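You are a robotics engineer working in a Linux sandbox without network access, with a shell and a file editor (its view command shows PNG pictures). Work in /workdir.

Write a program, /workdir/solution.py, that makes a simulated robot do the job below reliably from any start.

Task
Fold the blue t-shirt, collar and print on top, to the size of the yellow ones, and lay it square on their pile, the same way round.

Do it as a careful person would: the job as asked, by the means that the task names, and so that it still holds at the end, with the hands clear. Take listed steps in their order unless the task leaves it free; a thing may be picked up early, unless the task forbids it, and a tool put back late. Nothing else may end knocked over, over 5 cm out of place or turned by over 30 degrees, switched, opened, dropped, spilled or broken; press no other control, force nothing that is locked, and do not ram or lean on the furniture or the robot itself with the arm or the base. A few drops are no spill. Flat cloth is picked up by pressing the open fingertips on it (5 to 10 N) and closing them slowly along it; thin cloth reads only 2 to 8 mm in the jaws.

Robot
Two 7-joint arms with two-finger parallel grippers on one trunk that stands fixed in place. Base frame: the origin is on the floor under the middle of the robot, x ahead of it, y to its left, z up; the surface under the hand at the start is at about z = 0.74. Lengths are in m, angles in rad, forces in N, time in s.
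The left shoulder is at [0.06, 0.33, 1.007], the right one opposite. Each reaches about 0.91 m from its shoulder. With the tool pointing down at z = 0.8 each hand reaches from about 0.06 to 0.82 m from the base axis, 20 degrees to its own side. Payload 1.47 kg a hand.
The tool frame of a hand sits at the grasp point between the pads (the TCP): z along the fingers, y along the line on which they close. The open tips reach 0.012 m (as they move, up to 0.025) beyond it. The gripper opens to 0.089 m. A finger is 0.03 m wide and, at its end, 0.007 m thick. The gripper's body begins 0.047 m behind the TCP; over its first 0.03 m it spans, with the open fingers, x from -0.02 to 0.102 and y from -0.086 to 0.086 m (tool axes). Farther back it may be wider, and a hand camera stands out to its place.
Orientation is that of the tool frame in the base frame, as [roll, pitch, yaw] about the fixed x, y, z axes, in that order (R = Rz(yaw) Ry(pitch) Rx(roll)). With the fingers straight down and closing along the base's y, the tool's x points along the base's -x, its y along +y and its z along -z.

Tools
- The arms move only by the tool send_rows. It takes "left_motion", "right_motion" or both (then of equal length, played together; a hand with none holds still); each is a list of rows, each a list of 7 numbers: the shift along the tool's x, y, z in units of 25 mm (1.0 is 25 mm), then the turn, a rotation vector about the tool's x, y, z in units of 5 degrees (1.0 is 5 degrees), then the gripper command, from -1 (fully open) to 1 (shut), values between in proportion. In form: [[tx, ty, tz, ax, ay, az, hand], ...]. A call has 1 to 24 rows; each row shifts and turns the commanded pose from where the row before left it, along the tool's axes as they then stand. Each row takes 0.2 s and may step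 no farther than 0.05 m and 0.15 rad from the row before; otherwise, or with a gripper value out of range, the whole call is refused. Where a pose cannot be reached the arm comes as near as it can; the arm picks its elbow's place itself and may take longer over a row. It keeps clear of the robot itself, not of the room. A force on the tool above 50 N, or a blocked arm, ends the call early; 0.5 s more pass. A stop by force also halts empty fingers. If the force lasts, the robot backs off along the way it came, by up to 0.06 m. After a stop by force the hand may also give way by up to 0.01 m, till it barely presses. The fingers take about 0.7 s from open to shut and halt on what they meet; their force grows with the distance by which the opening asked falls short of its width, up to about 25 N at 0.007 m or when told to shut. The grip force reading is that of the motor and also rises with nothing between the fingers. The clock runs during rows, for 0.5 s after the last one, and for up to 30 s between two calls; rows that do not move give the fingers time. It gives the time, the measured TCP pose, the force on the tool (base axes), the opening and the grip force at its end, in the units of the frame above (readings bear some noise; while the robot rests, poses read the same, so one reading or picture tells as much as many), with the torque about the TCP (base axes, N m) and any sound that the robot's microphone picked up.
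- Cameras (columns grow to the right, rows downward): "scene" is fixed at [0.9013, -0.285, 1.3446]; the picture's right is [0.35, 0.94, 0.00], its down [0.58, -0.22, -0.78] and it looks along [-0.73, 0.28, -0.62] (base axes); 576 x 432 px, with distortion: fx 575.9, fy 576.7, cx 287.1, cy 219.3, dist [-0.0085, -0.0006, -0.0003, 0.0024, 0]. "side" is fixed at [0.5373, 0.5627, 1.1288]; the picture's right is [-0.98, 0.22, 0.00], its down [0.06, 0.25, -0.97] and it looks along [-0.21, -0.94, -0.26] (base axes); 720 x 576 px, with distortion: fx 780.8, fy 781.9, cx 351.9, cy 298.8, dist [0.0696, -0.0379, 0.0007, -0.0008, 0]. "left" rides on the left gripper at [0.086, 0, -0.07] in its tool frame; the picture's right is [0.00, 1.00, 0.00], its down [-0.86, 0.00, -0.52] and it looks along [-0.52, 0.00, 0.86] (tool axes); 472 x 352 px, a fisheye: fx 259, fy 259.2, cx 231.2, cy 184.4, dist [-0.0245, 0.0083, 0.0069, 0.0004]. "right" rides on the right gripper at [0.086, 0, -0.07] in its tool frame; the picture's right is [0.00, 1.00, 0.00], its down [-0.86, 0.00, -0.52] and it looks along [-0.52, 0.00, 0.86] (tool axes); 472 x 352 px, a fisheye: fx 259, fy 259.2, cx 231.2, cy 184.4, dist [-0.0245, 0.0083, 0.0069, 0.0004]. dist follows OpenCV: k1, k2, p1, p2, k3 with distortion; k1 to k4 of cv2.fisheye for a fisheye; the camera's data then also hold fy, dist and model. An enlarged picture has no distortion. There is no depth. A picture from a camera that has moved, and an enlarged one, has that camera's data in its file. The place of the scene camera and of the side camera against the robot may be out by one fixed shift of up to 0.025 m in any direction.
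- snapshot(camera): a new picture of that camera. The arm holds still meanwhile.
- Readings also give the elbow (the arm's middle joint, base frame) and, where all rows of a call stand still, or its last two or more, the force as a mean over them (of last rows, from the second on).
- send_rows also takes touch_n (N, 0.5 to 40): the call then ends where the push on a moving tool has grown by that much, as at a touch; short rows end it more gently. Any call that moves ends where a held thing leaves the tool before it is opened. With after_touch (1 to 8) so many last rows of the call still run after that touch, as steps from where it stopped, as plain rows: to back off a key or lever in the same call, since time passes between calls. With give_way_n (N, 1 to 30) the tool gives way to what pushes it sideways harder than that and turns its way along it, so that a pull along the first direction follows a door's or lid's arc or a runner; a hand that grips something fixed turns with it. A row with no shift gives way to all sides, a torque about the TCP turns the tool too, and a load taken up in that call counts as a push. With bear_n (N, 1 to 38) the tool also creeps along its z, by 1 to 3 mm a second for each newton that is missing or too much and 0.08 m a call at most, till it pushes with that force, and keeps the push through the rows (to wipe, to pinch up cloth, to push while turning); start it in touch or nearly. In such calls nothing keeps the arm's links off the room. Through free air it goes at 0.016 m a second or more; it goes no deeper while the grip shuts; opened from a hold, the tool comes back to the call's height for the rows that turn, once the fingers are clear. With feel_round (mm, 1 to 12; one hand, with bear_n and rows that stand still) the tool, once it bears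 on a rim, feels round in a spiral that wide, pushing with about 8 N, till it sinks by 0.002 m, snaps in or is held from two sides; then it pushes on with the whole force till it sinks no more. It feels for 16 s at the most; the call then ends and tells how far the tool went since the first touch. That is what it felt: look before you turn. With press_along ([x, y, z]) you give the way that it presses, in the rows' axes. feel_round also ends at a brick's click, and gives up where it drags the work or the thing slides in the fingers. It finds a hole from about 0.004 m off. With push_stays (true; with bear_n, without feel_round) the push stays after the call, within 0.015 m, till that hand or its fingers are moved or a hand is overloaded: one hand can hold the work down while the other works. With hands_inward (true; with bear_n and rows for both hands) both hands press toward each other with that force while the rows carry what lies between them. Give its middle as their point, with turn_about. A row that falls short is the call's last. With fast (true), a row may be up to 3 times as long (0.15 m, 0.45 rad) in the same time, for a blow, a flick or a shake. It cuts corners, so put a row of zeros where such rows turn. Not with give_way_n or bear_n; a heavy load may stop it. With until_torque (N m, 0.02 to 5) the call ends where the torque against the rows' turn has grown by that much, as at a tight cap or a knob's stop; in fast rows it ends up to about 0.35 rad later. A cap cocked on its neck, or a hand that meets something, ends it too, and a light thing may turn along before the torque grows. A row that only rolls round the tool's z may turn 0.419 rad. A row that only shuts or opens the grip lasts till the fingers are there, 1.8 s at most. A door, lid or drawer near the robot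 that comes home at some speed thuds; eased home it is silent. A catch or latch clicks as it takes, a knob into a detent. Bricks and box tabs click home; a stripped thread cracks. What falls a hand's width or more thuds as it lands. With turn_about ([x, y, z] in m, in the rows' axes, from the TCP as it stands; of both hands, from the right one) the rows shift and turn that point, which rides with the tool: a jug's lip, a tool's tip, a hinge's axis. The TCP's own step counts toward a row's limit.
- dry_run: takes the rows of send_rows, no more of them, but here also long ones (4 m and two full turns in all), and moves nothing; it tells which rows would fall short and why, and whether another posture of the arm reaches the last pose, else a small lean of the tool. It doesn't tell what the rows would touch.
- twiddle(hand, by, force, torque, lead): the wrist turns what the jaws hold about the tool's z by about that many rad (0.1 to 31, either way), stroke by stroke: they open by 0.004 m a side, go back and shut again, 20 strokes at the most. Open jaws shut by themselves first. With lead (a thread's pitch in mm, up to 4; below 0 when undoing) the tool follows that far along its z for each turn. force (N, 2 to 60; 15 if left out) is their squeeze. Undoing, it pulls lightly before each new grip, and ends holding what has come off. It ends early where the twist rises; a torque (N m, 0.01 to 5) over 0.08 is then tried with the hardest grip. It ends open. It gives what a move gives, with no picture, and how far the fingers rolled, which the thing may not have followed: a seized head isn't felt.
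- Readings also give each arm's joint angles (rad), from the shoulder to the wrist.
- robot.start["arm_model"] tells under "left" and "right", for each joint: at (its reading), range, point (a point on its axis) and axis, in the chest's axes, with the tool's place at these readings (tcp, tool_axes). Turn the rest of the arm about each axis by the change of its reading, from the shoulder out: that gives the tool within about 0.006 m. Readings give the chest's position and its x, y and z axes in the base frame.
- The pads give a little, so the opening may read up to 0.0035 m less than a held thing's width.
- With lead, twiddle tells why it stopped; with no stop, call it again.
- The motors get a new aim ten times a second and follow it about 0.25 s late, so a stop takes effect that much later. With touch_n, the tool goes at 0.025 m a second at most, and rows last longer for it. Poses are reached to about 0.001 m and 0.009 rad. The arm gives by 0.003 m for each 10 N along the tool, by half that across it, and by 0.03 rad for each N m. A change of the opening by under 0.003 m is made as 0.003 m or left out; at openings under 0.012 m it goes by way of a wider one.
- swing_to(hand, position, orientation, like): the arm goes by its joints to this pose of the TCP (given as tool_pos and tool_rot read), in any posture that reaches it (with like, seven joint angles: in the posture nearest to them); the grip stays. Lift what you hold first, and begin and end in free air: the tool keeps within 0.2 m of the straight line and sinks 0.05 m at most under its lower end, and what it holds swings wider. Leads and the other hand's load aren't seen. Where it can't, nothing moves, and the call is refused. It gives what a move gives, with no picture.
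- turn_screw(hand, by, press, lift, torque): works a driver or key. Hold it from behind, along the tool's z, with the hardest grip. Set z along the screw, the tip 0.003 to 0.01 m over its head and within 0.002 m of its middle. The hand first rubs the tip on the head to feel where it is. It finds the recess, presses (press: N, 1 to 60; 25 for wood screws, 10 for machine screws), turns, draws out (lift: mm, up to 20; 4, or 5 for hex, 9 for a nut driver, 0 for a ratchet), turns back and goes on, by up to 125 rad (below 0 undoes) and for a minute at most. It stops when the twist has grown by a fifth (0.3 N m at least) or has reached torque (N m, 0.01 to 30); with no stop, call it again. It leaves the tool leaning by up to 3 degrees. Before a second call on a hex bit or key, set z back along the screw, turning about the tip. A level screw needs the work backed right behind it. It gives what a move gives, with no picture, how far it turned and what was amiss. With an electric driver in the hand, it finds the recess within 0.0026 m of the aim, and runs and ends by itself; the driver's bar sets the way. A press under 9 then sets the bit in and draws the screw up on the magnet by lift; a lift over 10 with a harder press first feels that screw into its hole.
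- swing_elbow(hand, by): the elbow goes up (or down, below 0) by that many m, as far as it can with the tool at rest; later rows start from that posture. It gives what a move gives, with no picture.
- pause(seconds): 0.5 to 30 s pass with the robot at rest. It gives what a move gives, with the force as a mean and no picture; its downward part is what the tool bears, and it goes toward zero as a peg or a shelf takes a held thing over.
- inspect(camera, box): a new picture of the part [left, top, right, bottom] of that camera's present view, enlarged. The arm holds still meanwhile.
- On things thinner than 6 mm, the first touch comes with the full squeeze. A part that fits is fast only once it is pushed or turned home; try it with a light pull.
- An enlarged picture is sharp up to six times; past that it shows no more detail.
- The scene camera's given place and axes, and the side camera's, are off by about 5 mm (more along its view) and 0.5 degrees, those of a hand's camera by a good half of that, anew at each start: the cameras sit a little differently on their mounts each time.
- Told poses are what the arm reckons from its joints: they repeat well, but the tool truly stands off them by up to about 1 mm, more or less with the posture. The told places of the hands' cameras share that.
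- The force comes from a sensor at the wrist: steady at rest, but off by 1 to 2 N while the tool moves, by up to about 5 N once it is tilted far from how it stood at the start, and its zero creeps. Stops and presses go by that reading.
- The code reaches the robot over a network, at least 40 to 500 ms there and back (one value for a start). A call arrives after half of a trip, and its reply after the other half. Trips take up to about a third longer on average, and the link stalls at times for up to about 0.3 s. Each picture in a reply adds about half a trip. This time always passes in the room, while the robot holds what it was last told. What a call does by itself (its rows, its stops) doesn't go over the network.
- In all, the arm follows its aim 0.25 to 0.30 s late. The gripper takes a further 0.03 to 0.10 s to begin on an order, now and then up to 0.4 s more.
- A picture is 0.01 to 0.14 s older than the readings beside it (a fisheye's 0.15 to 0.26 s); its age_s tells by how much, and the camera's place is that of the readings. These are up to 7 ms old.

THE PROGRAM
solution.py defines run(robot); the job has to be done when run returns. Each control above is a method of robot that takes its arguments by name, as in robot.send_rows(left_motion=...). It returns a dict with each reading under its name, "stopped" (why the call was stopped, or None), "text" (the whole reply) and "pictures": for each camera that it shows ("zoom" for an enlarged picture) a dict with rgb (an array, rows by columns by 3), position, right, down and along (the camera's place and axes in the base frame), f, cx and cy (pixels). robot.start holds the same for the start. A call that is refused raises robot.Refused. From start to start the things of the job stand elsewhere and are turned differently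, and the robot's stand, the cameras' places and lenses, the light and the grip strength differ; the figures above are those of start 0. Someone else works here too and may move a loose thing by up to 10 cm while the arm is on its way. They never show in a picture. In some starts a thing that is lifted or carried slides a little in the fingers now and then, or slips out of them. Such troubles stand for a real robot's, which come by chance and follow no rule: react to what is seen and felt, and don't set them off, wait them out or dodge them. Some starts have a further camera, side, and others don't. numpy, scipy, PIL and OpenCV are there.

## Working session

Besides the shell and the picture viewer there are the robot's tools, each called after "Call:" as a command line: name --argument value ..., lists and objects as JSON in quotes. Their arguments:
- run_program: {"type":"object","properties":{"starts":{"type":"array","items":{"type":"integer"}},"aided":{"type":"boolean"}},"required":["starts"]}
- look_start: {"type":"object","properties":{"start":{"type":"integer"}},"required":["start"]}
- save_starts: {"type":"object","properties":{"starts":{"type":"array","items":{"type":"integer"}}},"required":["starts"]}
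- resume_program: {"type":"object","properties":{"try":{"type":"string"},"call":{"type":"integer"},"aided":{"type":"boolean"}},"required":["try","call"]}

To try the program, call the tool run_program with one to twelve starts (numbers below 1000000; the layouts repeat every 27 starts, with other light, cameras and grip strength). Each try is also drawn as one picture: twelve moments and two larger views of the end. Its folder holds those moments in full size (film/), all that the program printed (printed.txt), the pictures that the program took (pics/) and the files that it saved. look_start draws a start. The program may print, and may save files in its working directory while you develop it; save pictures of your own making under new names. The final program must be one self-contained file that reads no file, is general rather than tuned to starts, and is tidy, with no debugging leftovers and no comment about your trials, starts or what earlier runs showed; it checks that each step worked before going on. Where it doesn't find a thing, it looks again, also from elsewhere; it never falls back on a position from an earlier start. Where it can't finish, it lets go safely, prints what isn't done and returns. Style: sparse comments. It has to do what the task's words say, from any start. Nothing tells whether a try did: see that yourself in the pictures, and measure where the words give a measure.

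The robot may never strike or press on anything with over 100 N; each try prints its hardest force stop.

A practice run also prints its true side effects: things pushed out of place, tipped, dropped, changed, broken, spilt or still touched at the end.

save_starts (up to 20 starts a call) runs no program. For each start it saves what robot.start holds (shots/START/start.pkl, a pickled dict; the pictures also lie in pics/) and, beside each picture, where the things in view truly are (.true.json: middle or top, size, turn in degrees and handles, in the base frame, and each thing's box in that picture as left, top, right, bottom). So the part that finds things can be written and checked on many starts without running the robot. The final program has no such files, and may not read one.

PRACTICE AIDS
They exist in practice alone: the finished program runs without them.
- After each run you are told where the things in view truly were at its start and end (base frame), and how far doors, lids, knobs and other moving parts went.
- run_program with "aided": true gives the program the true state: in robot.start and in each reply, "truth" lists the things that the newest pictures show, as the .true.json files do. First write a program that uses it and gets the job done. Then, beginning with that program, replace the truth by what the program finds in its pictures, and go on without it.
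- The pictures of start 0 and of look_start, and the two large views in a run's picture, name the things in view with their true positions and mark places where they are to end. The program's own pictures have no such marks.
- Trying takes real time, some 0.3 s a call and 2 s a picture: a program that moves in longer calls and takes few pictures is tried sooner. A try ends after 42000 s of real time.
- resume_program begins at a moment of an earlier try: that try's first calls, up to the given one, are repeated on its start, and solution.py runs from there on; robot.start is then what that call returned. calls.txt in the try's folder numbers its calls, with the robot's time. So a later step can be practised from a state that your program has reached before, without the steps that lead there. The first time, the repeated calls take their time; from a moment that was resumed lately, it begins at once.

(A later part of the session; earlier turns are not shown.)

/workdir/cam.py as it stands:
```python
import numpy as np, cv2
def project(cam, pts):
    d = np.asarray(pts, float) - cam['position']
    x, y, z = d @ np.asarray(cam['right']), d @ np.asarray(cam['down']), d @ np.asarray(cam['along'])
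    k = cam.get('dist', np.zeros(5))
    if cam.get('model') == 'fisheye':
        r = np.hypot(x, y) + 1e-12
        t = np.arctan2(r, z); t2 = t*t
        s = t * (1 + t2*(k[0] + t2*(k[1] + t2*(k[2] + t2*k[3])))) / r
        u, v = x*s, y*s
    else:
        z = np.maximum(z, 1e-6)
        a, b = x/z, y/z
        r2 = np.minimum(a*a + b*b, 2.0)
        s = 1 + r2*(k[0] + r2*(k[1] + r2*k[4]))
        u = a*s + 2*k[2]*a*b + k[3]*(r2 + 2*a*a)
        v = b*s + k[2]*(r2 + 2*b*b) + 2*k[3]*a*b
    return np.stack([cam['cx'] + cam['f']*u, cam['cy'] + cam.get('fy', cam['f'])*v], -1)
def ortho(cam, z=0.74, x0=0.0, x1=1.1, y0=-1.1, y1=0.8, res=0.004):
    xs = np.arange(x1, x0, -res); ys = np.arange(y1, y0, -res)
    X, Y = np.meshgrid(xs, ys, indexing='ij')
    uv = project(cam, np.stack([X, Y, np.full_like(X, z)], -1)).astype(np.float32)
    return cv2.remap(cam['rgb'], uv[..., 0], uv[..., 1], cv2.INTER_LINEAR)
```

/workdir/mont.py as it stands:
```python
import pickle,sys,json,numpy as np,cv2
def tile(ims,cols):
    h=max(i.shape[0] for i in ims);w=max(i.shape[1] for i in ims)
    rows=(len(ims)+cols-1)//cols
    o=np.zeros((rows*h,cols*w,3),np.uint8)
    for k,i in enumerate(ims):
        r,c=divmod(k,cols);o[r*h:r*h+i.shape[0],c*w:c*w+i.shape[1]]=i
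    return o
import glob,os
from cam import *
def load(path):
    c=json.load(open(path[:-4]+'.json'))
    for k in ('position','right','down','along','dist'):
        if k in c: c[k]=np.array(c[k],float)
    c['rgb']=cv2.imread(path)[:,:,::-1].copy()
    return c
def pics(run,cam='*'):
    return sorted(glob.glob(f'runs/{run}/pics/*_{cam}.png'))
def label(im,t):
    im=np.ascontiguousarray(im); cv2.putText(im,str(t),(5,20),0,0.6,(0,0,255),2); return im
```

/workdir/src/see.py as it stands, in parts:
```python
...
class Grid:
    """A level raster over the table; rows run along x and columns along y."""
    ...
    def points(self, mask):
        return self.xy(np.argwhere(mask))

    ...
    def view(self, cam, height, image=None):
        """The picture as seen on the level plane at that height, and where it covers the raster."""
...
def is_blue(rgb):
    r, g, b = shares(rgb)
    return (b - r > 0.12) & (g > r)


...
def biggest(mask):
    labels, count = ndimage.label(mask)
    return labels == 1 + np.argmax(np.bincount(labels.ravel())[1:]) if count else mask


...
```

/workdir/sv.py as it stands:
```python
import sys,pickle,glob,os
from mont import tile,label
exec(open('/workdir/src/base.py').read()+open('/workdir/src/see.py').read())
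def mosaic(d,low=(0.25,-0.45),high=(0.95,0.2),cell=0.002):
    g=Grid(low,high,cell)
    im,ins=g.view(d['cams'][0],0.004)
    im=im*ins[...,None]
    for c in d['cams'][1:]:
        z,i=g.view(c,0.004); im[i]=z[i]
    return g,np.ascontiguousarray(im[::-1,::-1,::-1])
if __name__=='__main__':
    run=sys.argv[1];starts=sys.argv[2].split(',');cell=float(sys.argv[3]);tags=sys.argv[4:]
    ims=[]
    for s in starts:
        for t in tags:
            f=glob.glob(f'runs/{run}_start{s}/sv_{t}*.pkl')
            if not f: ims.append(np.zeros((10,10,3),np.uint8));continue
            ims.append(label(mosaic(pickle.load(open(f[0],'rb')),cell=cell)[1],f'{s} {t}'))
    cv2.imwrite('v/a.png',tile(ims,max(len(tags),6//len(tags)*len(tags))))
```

View /workdir/v/b.png

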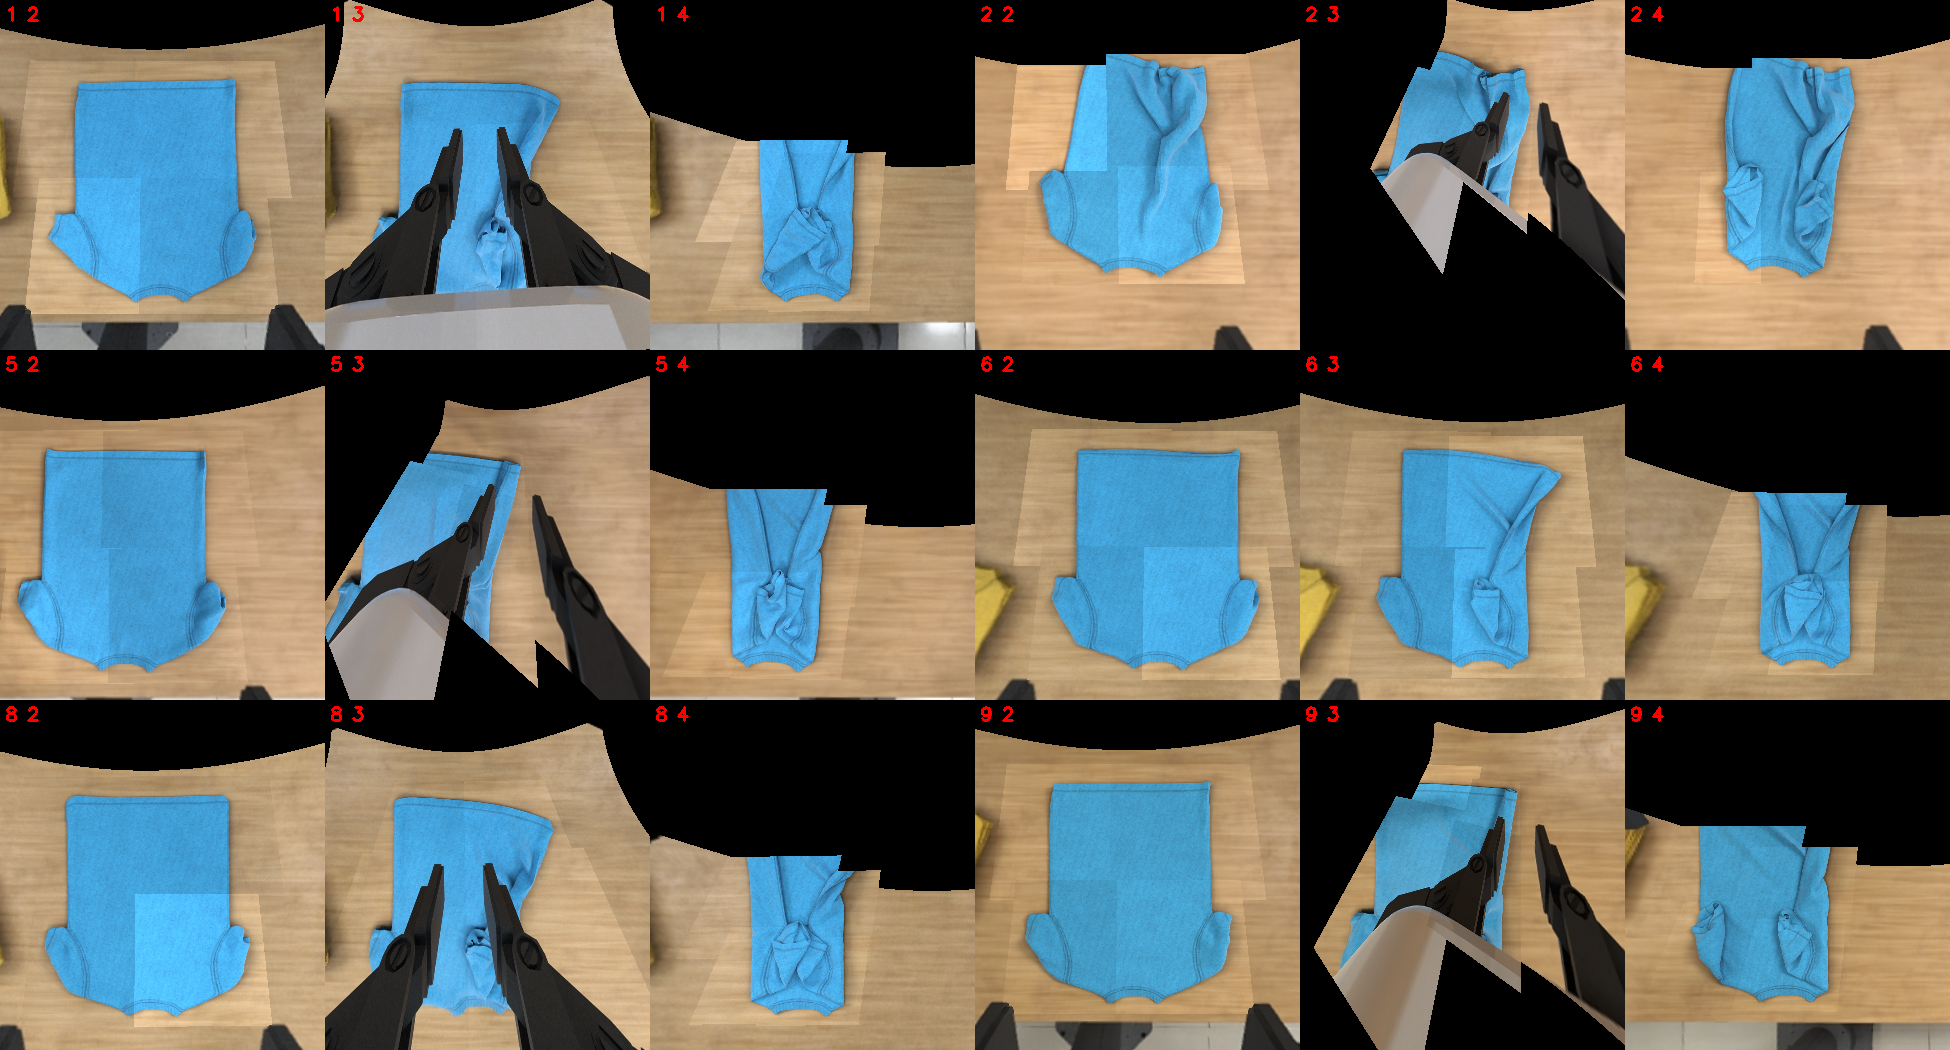

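View /workdir/v/a.png

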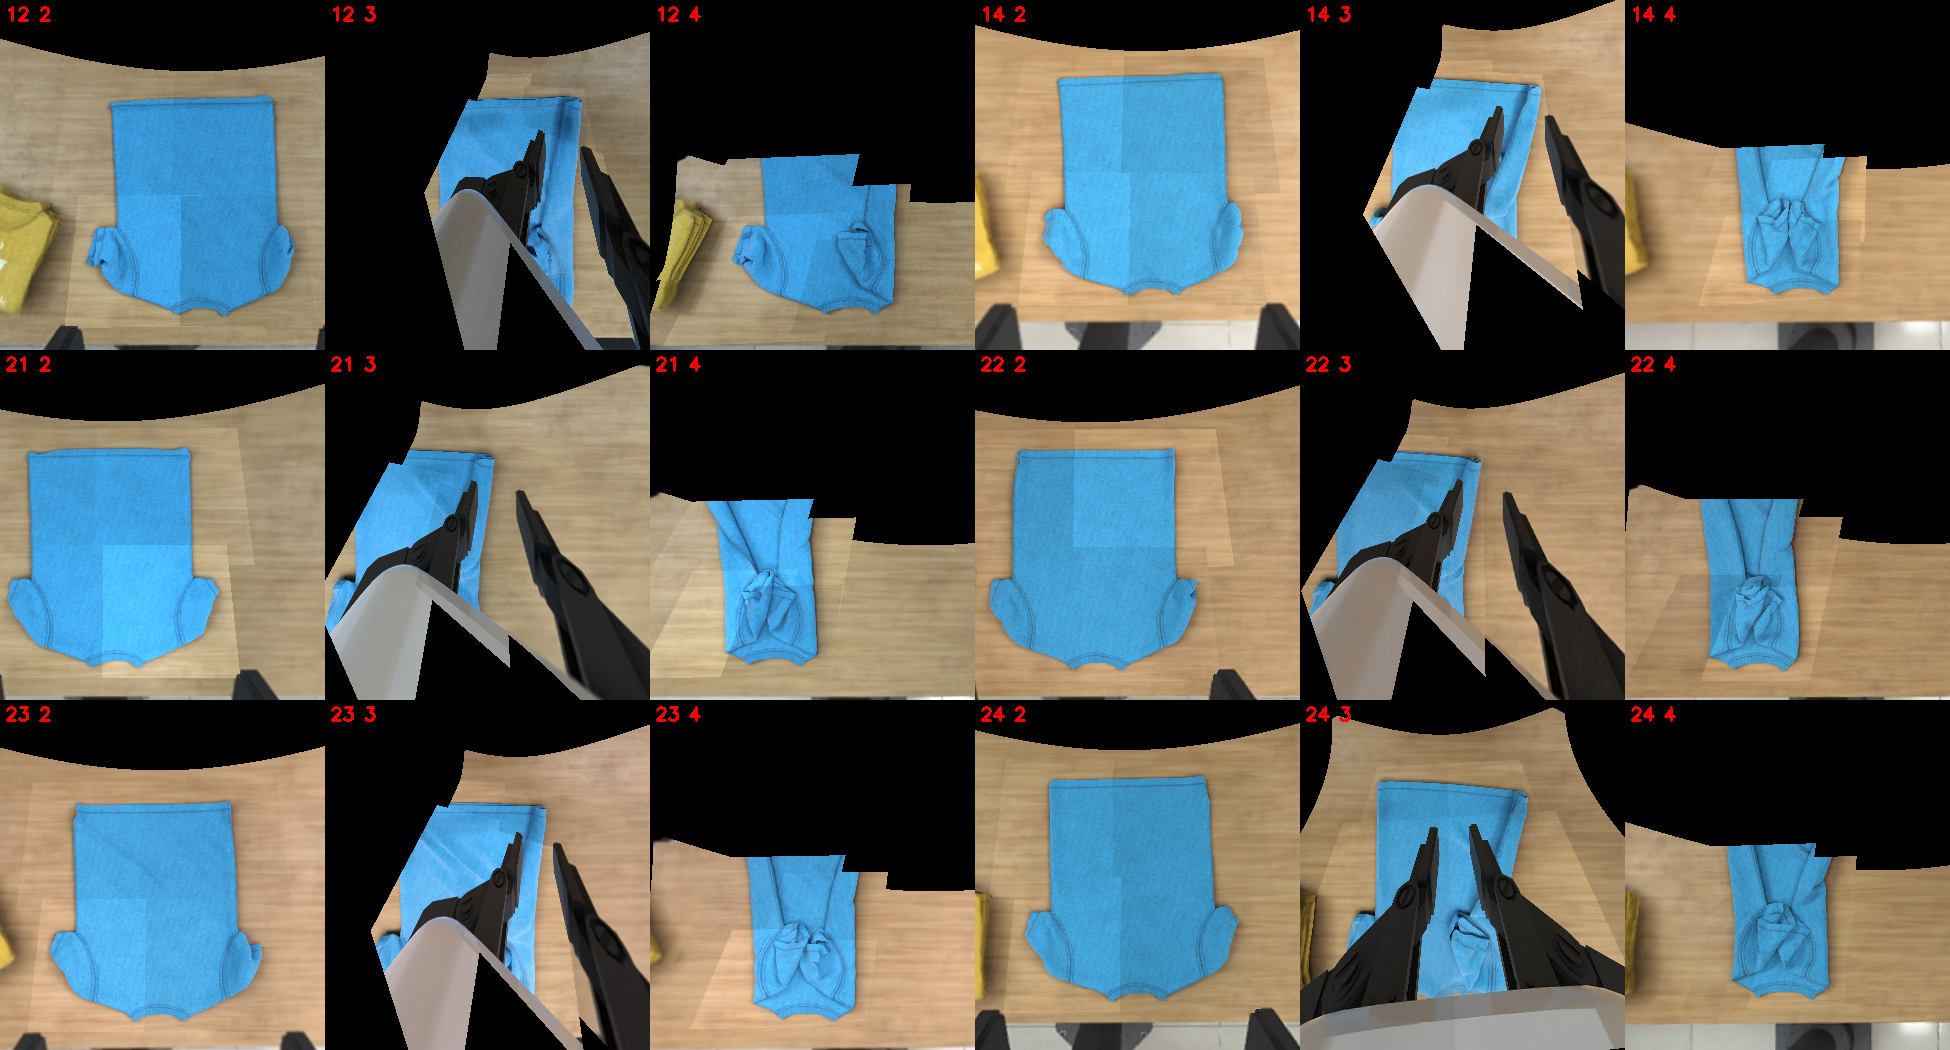

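```bash
cd /workdir && sed -n '/2flat/,$p' runs/006_start1/log.txt | cut -c1-330 | sed 's/SURVEY.*neck/S /' | head -70; echo; sed -n '/1lay/,/2flat/p' runs/006_start2/log.txt | cut -c1-330
```

```text
S '
 38 send_[12] t=88.1 real=10 L 0.330 0.470 1.175 w0.0888 F[-0.2, -0.2, 0.1] | R 0.480 -0.307 0.773 w0.0305 F[0.2, -0.3, 0.3] 
 39 send_[5] t=95.1 real=148 L 0.330 0.470 1.175 w0.0888 F[-0.1, -0.3, 0.1] | R 0.481 -0.305 0.769 w0.0043 F[0.2, 0.6, 6.9] 
PINCH {'right': (array([ 0.48030264, -0.30610022]), -3.1285292637224376)} [0.0043] gap 0.42104134040479047 [[-0.0569, 0.4039, 1.271], [0.1781, -0.503, 1.2182]]
 40 send_[12] t=98.3 real=60 L 0.330 0.470 1.175 w0.0888 F[-0.2, -0.2, -0.1] | R 0.477 -0.123 0.777 w0.0041 F[0.3, 0.0, 2.5] 
 41 send_[7] t=100.5 real=34 L 0.330 0.470 1.176 w0.0888 F[0.1, -0.4, 0.0] | R 0.476 -0.079 0.897 w0.0297 F[0.2, -0.2, 0.1] 
 42 send_[14] t=104.3 real=8 L 0.330 0.470 1.175 w0.0888 F[0.2, -0.4, 0.0] | R 0.760 -0.267 0.771 w0.0297 F[0.1, 0.0, 0.2] 
 43 send_[5] t=106.5 real=25 L 0.330 0.470 1.175 w0.0888 F[0.2, -0.4, 0.1] | R 0.761 -0.266 0.767 w0.0000 F[0.4, 0.7, 6.0] 
PINCH {'right': (array([ 0.76100171, -0.26826126]), -3.1285292637224376)} [0.0] gap 0.5006168494983388 [[-0.0569, 0.4039, 1.271], [0.3491, -0.382, 1.0569]]
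 44 send_[6] t=108.6 real=23 L 0.330 0.470 1.175 w0.0888 F[0.1, -0.4, -0.1] | R 0.757 -0.155 0.775 w0.0000 F[0.2, 0.2, -0.3] 
 45 send_[7] t=111.7 real=8 L 0.330 0.470 1.175 w0.0888 F[0.2, -0.5, 0.2] | R 0.754 -0.113 0.878 w0.0300 F[0.2, -0.5, 0.2] ['right hand out of reach, approached as far as the arm can: row 7 (row 7: joint 1 at its end (1 is at the shoulder); short by 0.018 m and 0.0 rad)']
 46 send_[12] t=112.7 real=1 L 0.330 0.470 1.176 w0.0888 F[0.1, -0.4, -0.1] | R 0.753 -0.114 0.894 w0.0300 F[0.3, -0.5, 0.3] ['right hand out of reach, approached as far as the arm can: row 1 (row 1: joint 1 at its end (1 is at the shoulder); short by 0.031 m and 0.0 rad)']
 47 pause[0] t=114.0 real=1 L 0.330 0.470 1.175 w0.0888 F[0.3, -0.3, 0.0] | R 0.753 -0.114 0.894 w0.0300 F[0.2, -0.3, 0.3] 
S ': 
 53 send_[15] t=119.7 real=3 L 0.330 0.470 1.175 w0.0888 F[0.4, -0.3, -0.1] | R 0.329 -0.469 1.175 w0.0883 F[0.5, 0.0, 0.1] 
 54 send_[16] t=123.7 real=7 L 0.483 0.098 0.772 w0.0297 F[0.2, -0.2, -0.2] | R 0.330 -0.469 1.175 w0.0883 F[0.4, -0.3, 0.1] 
 55 send_[5] t=126.1 real=31 L 0.485 0.096 0.767 w0.0024 F[0.1, -2.1, 6.3] | R 0.330 -0.469 1.175 w0.0883 F[0.1, -0.1, -0.1] 
PINCH {'left': (array([0.48190932, 0.09612912]), 3.1546560434571487)} [0.0024] gap 0.36521082613923717 [[0.195, 0.2491, 1.2599], [0.0779, -0.596, 1.1391]]
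 56 send_[14] t=129.7 real=45 L 0.485 -0.148 0.775 w0.0019 F[0.3, 0.4, 1.9] | R 0.330 -0.469 1.175 w0.0883 F[0.2, -0.6, 0.1] 
 57 send_[7] t=131.9 real=26 L 0.485 -0.192 0.893 w0.0300 F[0.6, 0.2, -1.0] | R 0.330 -0.470 1.175 w0.0883 F[0.2, -0.3, 0.0] 
 58 send_[14] t=135.7 real=2 L 0.752 0.037 0.777 w0.0300 F[-0.3, -1.3, 0.0] | R 0.330 -0.469 1.175 w0.0883 F[0.3, -0.5, 0.5] 
 59 send_[5] t=138.0 real=2 L 0.755 0.035 0.767 w0.0000 F[-2.0, 0.5, 3.9] | R 0.330 -0.469 1.175 w0.0883 F[0.4, -0.1, 0.3] 
PINCH {'left': (array([0.75700171, 0.03473874]), 3.1546560434571487)} [0.0] gap 0.4269141973972652 [[0.3241, 0.2169, 1.084], [0.0779, -0.596, 1.1391]]
 60 send_[8] t=140.6 real=5 L 0.749 -0.075 0.776 w0.0000 F[-1.1, -1.5, 0.6] | R 0.330 -0.470 1.175 w0.0883 F[-0.1, -0.3, 0.3] 
 61 send_[7] t=143.4 real=15 L 0.748 -0.119 0.896 w0.0300 F[-0.9, -1.5, 0.9] | R 0.330 -0.469 1.175 w0.0883 F[-0.1, -0.2, 0.1] 
 62 send_[24] t=144.4 real=1 L 0.748 -0.119 0.896 w0.0300 F[-1.0, -1.5, 0.8] | R 0.330 -0.470 1.175 w0.0883 F[0.1, -0.3, 0.3] ['left hand out of reach, approached as far as the arm can: row 1 (row 1: the arm is stretched; short by 0.027 m and 0.0 rad)']
 63 send_[3] t=146.3 real=1 L 0.748 -0.119 0.896 w0.0888 F[-0.9, -1.7, 0.8] | R 0.393 -0.349 1.182 w0.0883 F[0.1, -0.3, -0.1] 
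 64 pause[0] t=147.6 real=1 L 0.747 -0.119 0.896 w0.0888 F[-1.0, -1.5, 0.8] | R 0.393 -0.349 1.182 w0.0883 F[0.2, -0.3, 0.0] 
S 
 70 send_[20] t=154.5 real=6 L 0.366 -0.045 0.783 w0.0400 F[0.5, -0.6, 0.0] | R 0.360 -0.187 0.783 w0.0397 F[0.1, -0.4, 0.4] 
 71 send_[5] t=156.7 real=22 L 0.366 -0.048 0.772 w0.0000 F[0.2, -0.8, 0.1] | R 0.362 -0.186 0.774 w0.0000 F[0.3, 0.1, 0.4] 
PINCH {'left': (array([ 0.36584906, -0.05038097]), 1.5838597166622521), 'right': (array([ 0.36008535, -0.18246753]), -4.699325590517335)} [0.0, 0.0] gap 0.008640287706957246 [[0.145, 0.211, 1.266], [0.154, -0.4932, 1.238]]
 72 send_[22] t=162.7 real=19 L 0.765 -0.039 0.788 w0.0000 F[-1.0, -1.3, 0.8] | R 0.767 -0.181 0.793 w0.0000 F[0.5, -0.3, 0.5] 
 73 send_[7] t=165.7 real=10 L 0.765 -0.039 0.907 w0.0400 F[-0.9, -1.2, 0.8] | R 0.767 -0.180 0.912 w0.0405 F[0.5, 0.0, 0.3] 
 74 send_[24] t=172.1 real=4 L 0.329 0.469 1.178 w0.0888 F[0.4, -0.2, 0.1] | R 0.679 -0.143 1.159 w0.0689 F[0.5, 0.3, 0.2] 
 75 send_[5] t=174.0 real=2 L 0.329 0.469 1.178 w0.0888 F[0.4, 0.0, 0.3] | R 0.622 -0.117 1.184 w0.0888 F[0.2, -0.2, 0.4] 
 76 pause[0] t=175.2 real=1 L 0.329 0.469 1.178 w0.0888 F[0.4, 0.0, 0.2] | R 0.621 -0.117 1.184 w0.0888 F[0.1, 0.0, 0.5] 
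S 
 82 send_[11] t=181.1 real=2 L 0.329 0.469 1.178 w0.0888 F[0.3, 0.0, 0.1] | R 0.331 -0.470 1.173 w0.0888 F[0.1, 0.0, 0.6] 
 83 send_[20] t=185.9 real=3 L 0.373 -0.141 0.795 w0.0540 F[0.4, -0.1, 0.6] | R 0.331 -0.470 1.173 w0.0888 F[0.0, 0.2, 0.4] 
 84 send_[5] t=188.4 real=8 L 0.373 -0.140 0.780 w0.0000 F[0.4, -0.2, 0.3] | R 0.331 -0.470 1.173 w0.0888 F[0.0, 0.0, 0.4] 
PINCH {'left': (array([ 0.37184613, -0.14014334]), 1.5838597166622521)} [0.0] gap 0.24266634139542584 [[0.1941, 0.178, 1.225], [0.0231, -0.5739, 1.173]]
 85 send_[24] t=194.1 real=4 L 0.663 0.163 1.055 w0.0000 F[-0.2, -0.7, 1.0] | R 0.331 -0.470 1.173 w0.0888 F[0.2, -0.1, 0.3] 
 86 send_[8] t=196.6 real=2 L 0.747 0.291 0.995 w0.0000 F[0.0, 0.1, 0.5] | R 0.331 -0.470 1.173 w0.0888 F[0.1, -0.1, 0.5] 
 89 send_[13] t=200.9 real=3 L 0.518 0.248 0.817 w0.0000 F[0.2, -0.1, 0.3] | R 0.331 -0.470 1.173 w0.0888 F[0.4, -0.2, 0.3] 
 92 send_[7] t=203.8 real=1 L 0.518 0.248 0.937 w0.0551 F[0.2, -0.2, -0.5] | R 0.331 -0.470 1.173 w0.0888 F[0.1, 0.4, 0.0] 
 93 send_[16] t=208.6 real=3 L 0.554 0.265 1.184 w0.0888 F[-0.8, -0.5, 0.3] | R 0.329 -0.471 1.175 w0.0888 F[0.6, 0.3, 0.3] 
 94 pause[0] t=209.9 real=1 L 0.554 0.265 1.184 w0.0888 F[-0.9, -0.4, 0.4] | R 0.329 -0.471 1.175 w0.0888 F[0.3, 0.3, 0.2] 
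S 

SURVEY 1lay {'name': 'blue t-shirt', 'centre': [0.423, -0.037, 0.747], 'corners': [[0.345, 0.164, 0.76], [0.338, -0.273, 0.742], [0.592, -0.193, 0.75], [0.604, 0.116, 0.742]], 'top_z': 0.773, 'own_corners': [[0.604, 0.116, 0.742], [0.589, -0.187, 0.742], [0.343, -0.26, 0.755], [0.359, 0.149, 0.759]], 'lies_open': 0.61, 'neck': [
 22 send_[19] t=41.7 real=12 L 0.599 0.103 0.773 w0.0304 F[0.4, 0.0, -0.1] | R 0.586 -0.175 0.773 w0.0304 F[-0.2, -0.2, 0.3] 
 23 send_[5] t=48.8 real=155 L 0.601 0.102 0.767 w0.0044 F[-1.2, 0.6, 7.7] | R 0.588 -0.174 0.767 w0.0035 F[-0.7, 0.2, 7.6] 
PINCH {'left': (array([0.59941156, 0.10421246]), 1.5213317581933052), 'right': (array([ 0.58559823, -0.1748169 ]), -1.6202608953964879)} [0.0044, 0.0035] gap 0.048767656683716507 [[0.232, 0.1751, 1.1949], [0.2361, -0.232, 1.226]]
 24 send_[13] t=52.4 real=58 L 0.400 0.079 1.242 w0.0020 F[0.2, 0.0, 0.1] | R 0.399 -0.192 1.241 w0.0024 F[-0.1, -0.2, 0.0] 
 25 send_[21] t=54.4 real=23 L 0.400 0.100 1.241 w0.0020 F[0.2, -2.4, -0.3] | R 0.400 -0.213 1.241 w0.0024 F[-0.1, 2.2, 0.2] ["stopped in row 7 (left hand): the force on the tool changed by as much as was asked; the commanded pose now lies on the row's line, as far along as the tool got"]
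span 0.3062022050863466 across False
 26 send_[5] t=56.1 real=23 L 0.279 0.096 1.214 w0.0020 F[0.3, -1.7, -0.4] | R 0.280 -0.210 1.214 w0.0024 F[-0.1, 1.5, -0.1] 
 29 send_[17] t=60.7 real=64 L 0.732 0.099 0.781 w0.0020 F[0.2, -1.8, 0.4] | R 0.731 -0.211 0.778 w0.0024 F[-0.2, 1.5, 0.4] 
 30 send_[7] t=63.7 real=34 L 0.732 0.100 0.899 w0.0352 F[0.3, 0.2, 0.1] | R 0.731 -0.212 0.897 w0.0348 F[-0.3, -0.1, -0.2] 
 31 send_[24] t=70.0 real=27 L 0.329 0.468 1.176 w0.0889 F[0.2, 0.0, 0.1] | R 0.514 -0.083 1.174 w0.0801 F[-0.1, -0.2, 0.3] 
 32 send_[2] t=71.2 real=1 L 0.329 0.468 1.176 w0.0889 F[0.1, -0.3, 0.1] | R 0.472 -0.058 1.184 w0.0889 F[-0.2, -0.3, 0.0] 
 33 pause[0] t=72.3 real=1 L 0.329 0.469 1.176 w0.0889 F[0.1, 0.0, 0.0] | R 0.472 -0.058 1.184 w0.0889 F[0.0, -0.2, 0.0] 
SURVEY 2flat {'name': 'blue t-shirt', 'centre': [0.611, -0.132, 0.748], 'corners': [[0.457, -0.278, 0.752], [0.816, -0.26, 0.745], [0.847, -0.026, 0.754], [0.483, 0.045, 0.749]], 'top_z': 0.786, 'own_corners': [[0.847, -0.026, 0.754], [0.816, -0.25, 0.742], [0.533, -0.246, 0.746], [0.55, 0.013, 0.744]], 'lies_open': 0.79, 'neck'
```

```bash
cd /workdir && ls runs/006_start2/film runs/006_start2/pics | head -80 | tr '\n' ' '; cat runs/006_start2/calls.txt | sed -n 24,36p | cut -c1-200; cat runs/006_start2/printed.txt
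```

```text
runs/006_start2/film: 00_0s.png 01_21s.png 02_35s.png 03_54s.png 04_70s.png 05_85s.png 06_108s.png 07_125s.png 08_155s.png 09_187s.png 10_199s.png 11_214s.png  runs/006_start2/pics: 000_left.json 000_left.png 000_right.json 000_right.png 000_scene.json 000_scene.png 000_side.json 000_side.png 005_right.json 005_right.png 006_zoom.json 006_zoom.png 007_zoom.json 007_zoom.png 008_zoom.json 008_zoom.png 009_zoom.json 009_zoom.png 022_right.json 022_right.png 023_zoom.json 023_zoom.png 024_zoom.json 024_zoom.png 025_zoom.json 025_zoom.png 026_zoom.json 026_zoom.png 035_scene.json 035_scene.png 036_side.json 036_side.png 044_right.json 044_right.png 045_zoom.json 045_zoom.png 046_zoom.json 046_zoom.png 047_zoom.json 047_zoom.png 048_zoom.json 048_zoom.png 064_right.json 064_right.png 065_zoom.json 065_zoom.png 066_zoom.json 066_zoom.png 067_zoom.json 067_zoom.png 068_zoom.json 068_zoom.png 085_right.json 085_right.png 086_zoom.json 086_zoom.png 087_zoom.json 087_zoom.png 088_zoom.json 088_zoom.png 089_zoom.json 089_zoom.png 100_right.json 100_right.png 101_zoom.json 24 52.4 s send_rows
25 54.4 s send_rows
26 56.1 s send_rows
27 56.3 s snapshot
28 56.5 s snapshot
29 60.7 s send_rows
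30 63.7 s send_rows
31 70.0 s send_rows
32 71.2 s send_rows
33 72.3 s pause
34 72.5 s snapshot
35 72.8 s inspect
36 73.0 s inspect
```

View /workdir/runs/006_start2/film.png

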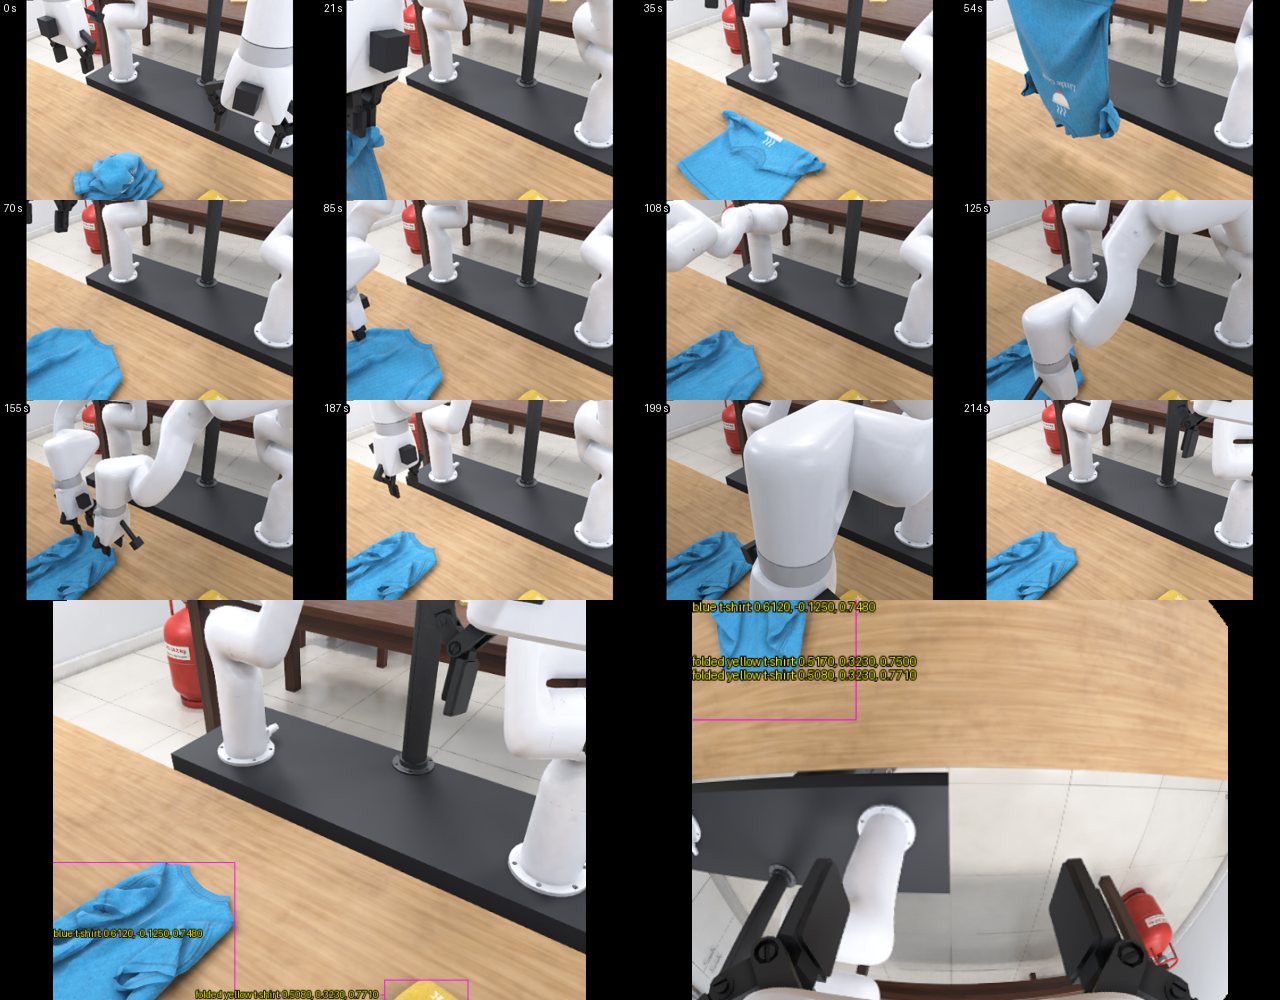

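```bash
cd /workdir && cat > svc.py <<'EOF'
# centred mosaics: svc.py RUN starts cell halfx halfy dx cols tags
from sv import *
run=sys.argv[1];starts=sys.argv[2].split(',');cell,hx,hy,dx=map(float,sys.argv[3:7]);cols=int(sys.argv[7]);tags=sys.argv[8:]
ims=[]
for s in starts:
    for t in tags:
        for f in sorted(glob.glob(f'runs/{run}_start{s}/sv_{t}*.pkl')) or [None]:
            if not f: ims.append(np.zeros((10,10,3),np.uint8));continue
            d=pickle.load(open(f,'rb'))
            G=Grid((0.15,-0.6),(1.0,0.7),0.004);rgb,ins=G.view(d['cams'][0],0.004);p=G.points(biggest(is_blue(rgb)&ins))
            c=(p.min(0)+p.max(0))/2+[dx,0] if len(p) else np.array([.5,0])
            ims.append(label(mosaic(d,c-[hx,hy],c+[hx,hy],cell)[1],f'{s} {os.path.basename(f)[3:-4]}'))
cv2.imwrite('v/a.png',tile(ims,cols))
EOF
python3 svc.py 006 1,5,21,23 0.0007 0.14 0.24 -0.08 2 2 4
```

```text
(no output)
```

View /workdir/v/a.png

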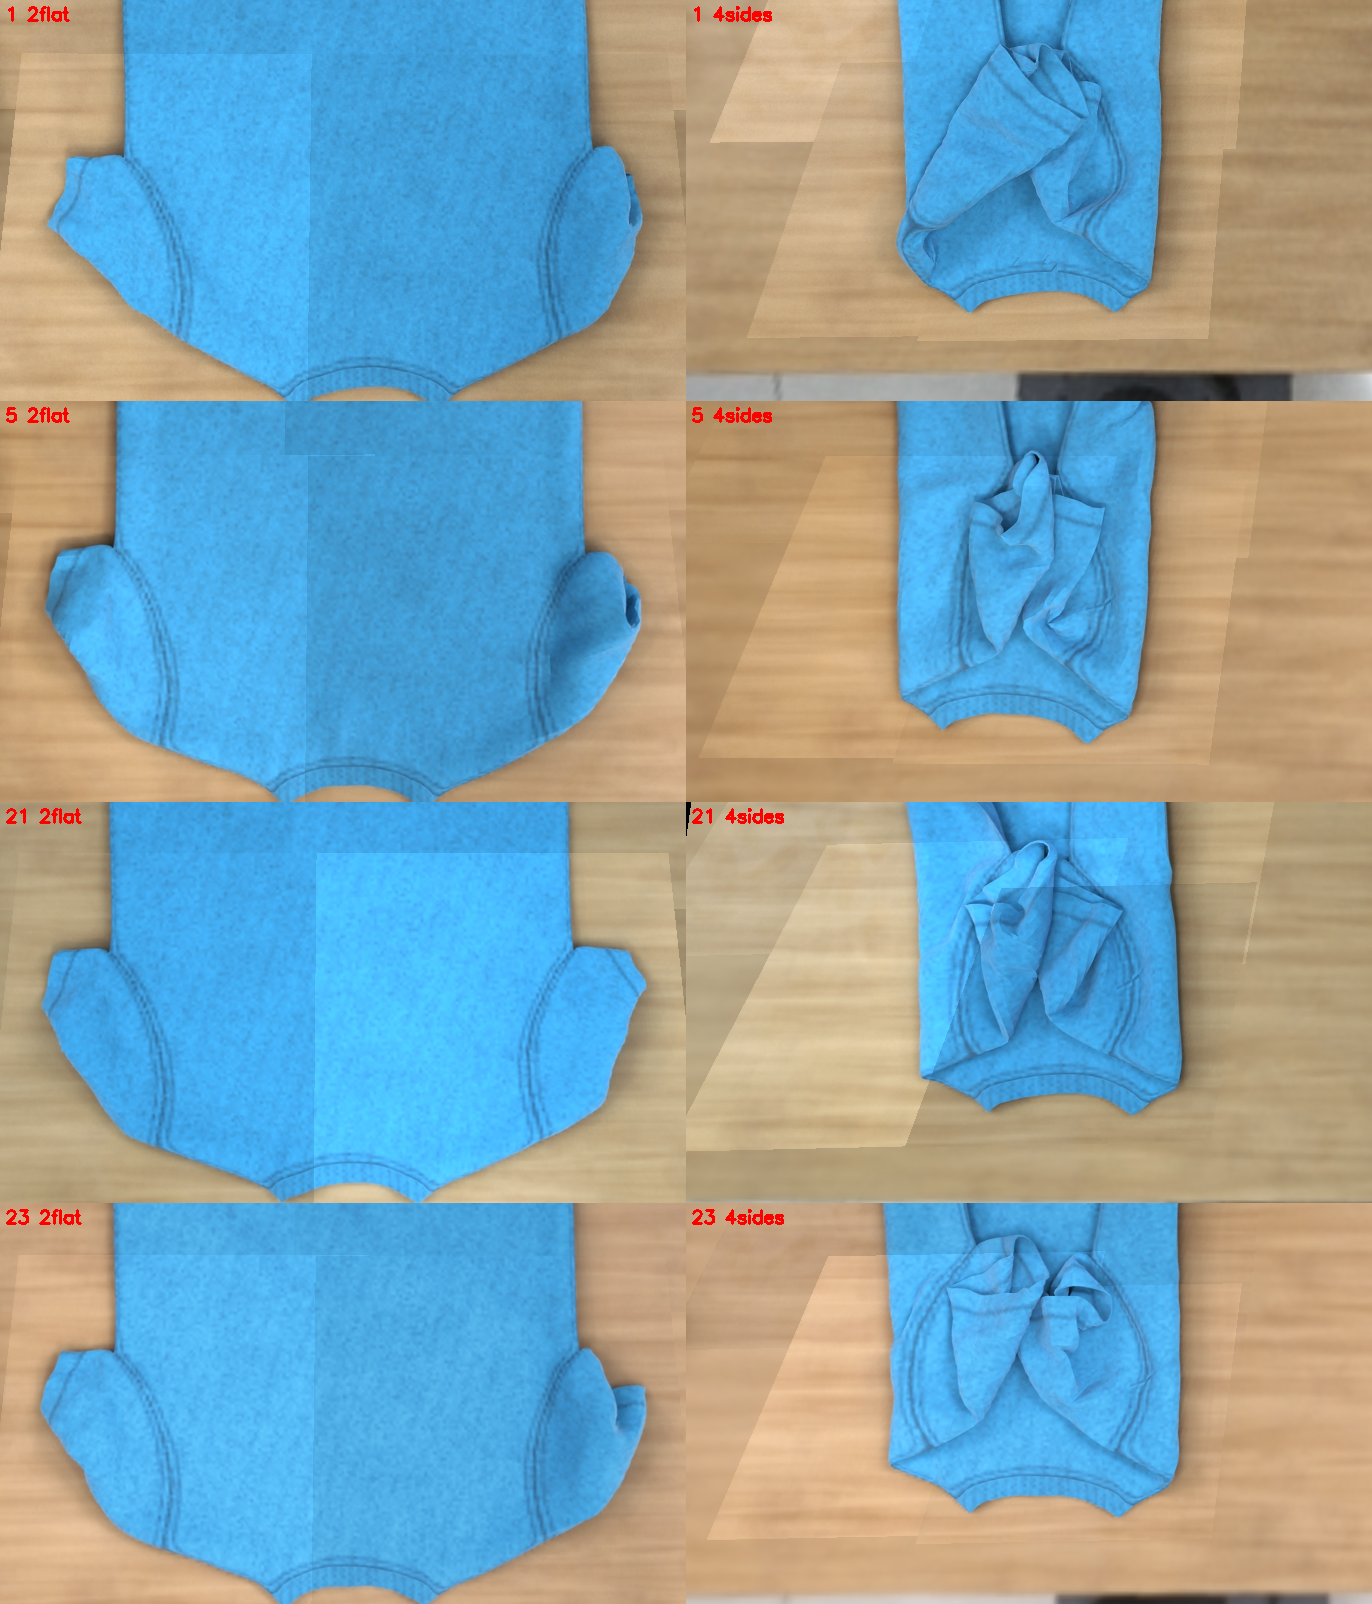

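```bash
cd /workdir && python3 - <<'EOF'
import pickle,numpy as np
np.set_printoptions(precision=3,suppress=True,linewidth=200)
for s in (1,5,6,8,9,12,14,21,22,23,24):
  for tag in ('2flat','4sides'):
    d=pickle.load(open(f'runs/006_start{s}/sv_{tag}.pkl','rb'))
    t=[t for t in d['truth'] if 'blue' in t['name']][0]
    oc=np.array(t['own_corners'])
    if tag=='2flat':
        o=oc[:2,:2].mean(0);u=np.array(t['neck'][:2])-o;L=np.linalg.norm(u);u/=L;v=np.array([u[1],-u[0]])
    f=lambda p:np.array([(p[:2]-o)@u,(p[:2]-o)@v,p[2]-0.74])
    print(s,tag,*[f(p) for p in oc],'neck',f(np.array(t['neck'])),'top %.3f'%(t['top_z']-0.74),t['lies_open'])
EOF
python3 - <<'EOF'
import cv2,glob
from mont import *
import os
os.chdir('/workdir')
ims=[label(cv2.resize(cv2.imread(sorted(glob.glob(f'runs/006_start{s}/pics/03[0-9]_{c}.png'))[0]),(640,500)),s) for s,c in ((2,'scene'),(2,'side'),(5,'scene'),(8,'scene'),(14,'scene'),(22,'scene'))]
cv2.imwrite('v/a.png',tile(ims,3))
EOF
```

```text
1 2flat [0.    0.152 0.004] [-0.    -0.152  0.009] [ 0.29  -0.158  0.007] [0.291 0.187 0.006] neck [0.421 0.    0.002] top 0.032 0.92
1 4sides [-0.     0.087  0.007] [ 0.038 -0.154  0.002] [ 0.282 -0.029  0.014] [ 0.289 -0.005  0.023] neck [ 0.419 -0.002  0.002] top 0.038 0.56
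5 2flat [-0.005  0.155  0.011] [ 0.005 -0.155  0.009] [ 0.286 -0.174  0.005] [0.295 0.171 0.011] neck [ 0.421 -0.     0.002] top 0.036 0.92
5 4sides [-0.006  0.065  0.009] [ 0.016 -0.113  0.011] [ 0.283 -0.054  0.014] [0.286 0.005 0.023] neck [0.418 0.004 0.002] top 0.046 0.53
6 2flat [-0.001  0.16   0.005] [ 0.001 -0.16   0.008] [ 0.293 -0.161  0.008] [0.298 0.162 0.007] neck [0.419 0.    0.002] top 0.031 0.93
6 4sides [0.033 0.138 0.002] [ 0.052 -0.152  0.007] [ 0.287 -0.028  0.012] [0.289 0.014 0.028] neck [0.416 0.002 0.002] top 0.034 0.54
8 2flat [-0.003  0.158  0.003] [ 0.003 -0.158  0.003] [ 0.301 -0.152  0.007] [0.301 0.158 0.007] neck [0.419 0.    0.002] top 0.028 0.95
8 4sides [-0.005  0.066  0.01 ] [ 0.055 -0.156  0.001] [ 0.295 -0.045  0.012] [0.296 0.021 0.018] neck [0.416 0.001 0.002] top 0.033 0.55
9 2flat [0.003 0.154 0.005] [-0.003 -0.154  0.005] [ 0.299 -0.153  0.002] [0.303 0.173 0.007] neck [ 0.424 -0.     0.003] top 0.033 0.93
9 4sides [-0.001  0.166  0.002] [ 0.002 -0.084  0.008] [ 0.303 -0.046  0.021] [0.298 0.154 0.012] neck [ 0.421 -0.001  0.002] top 0.038 0.72
12 2flat [-0.005  0.155  0.007] [ 0.005 -0.155  0.009] [ 0.292 -0.162  0.006] [0.306 0.204 0.005] neck [0.414 0.    0.002] top 0.034 0.93
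12 4sides [-0.001  0.163  0.002] [-0.003 -0.1    0.012] [ 0.275 -0.023  0.022] [0.303 0.212 0.003] neck [ 0.414 -0.004  0.002] top 0.027 0.77
14 2flat [-0.006  0.161  0.006] [ 0.006 -0.161  0.006] [ 0.303 -0.153  0.001] [0.305 0.176 0.01 ] neck [ 0.422 -0.     0.002] top 0.034 0.92
14 4sides [-0.008  0.084  0.01 ] [ 0.023 -0.125  0.018] [ 0.3   -0.037  0.014] [0.289 0.042 0.015] neck [0.42  0.001 0.002] top 0.033 0.58
21 2flat [-0.006  0.156  0.009] [ 0.006 -0.156  0.008] [ 0.299 -0.156  0.006] [0.295 0.16  0.009] neck [0.416 0.    0.002] top 0.030 0.93
21 4sides [0.031 0.146 0.003] [ 0.007 -0.091  0.013] [ 0.29  -0.051  0.014] [0.292 0.01  0.02 ] neck [ 0.413 -0.02   0.002] top 0.041 0.55
22 2flat [0.001 0.152 0.004] [-0.001 -0.152  0.013] [ 0.294 -0.154  0.006] [0.298 0.177 0.008] neck [ 0.421 -0.     0.002] top 0.033 0.95
22 4sides [0.012 0.079 0.009] [ 0.007 -0.092  0.01 ] [ 0.295 -0.066  0.014] [ 0.294 -0.007  0.022] neck [ 0.419 -0.023  0.002] top 0.036 0.51
23 2flat [-0.001  0.152  0.01 ] [ 0.001 -0.152  0.012] [ 0.3   -0.186  0.008] [0.294 0.166 0.006] neck [0.421 0.    0.002] top 0.033 0.92
23 4sides [-0.008  0.089  0.012] [ 0.005 -0.109  0.009] [ 0.291 -0.011  0.017] [0.289 0.035 0.013] neck [0.419 0.001 0.002] top 0.031 0.59
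24 2flat [-0.009  0.15   0.002] [ 0.009 -0.15   0.002] [ 0.304 -0.153  0.006] [0.301 0.169 0.007] neck [ 0.42  -0.     0.005] top 0.028 0.95
24 4sides [-0.01   0.08   0.006] [ 0.025 -0.123  0.017] [ 0.301 -0.035  0.011] [0.292 0.017 0.022] neck [0.418 0.002 0.002] top 0.033 0.56
```

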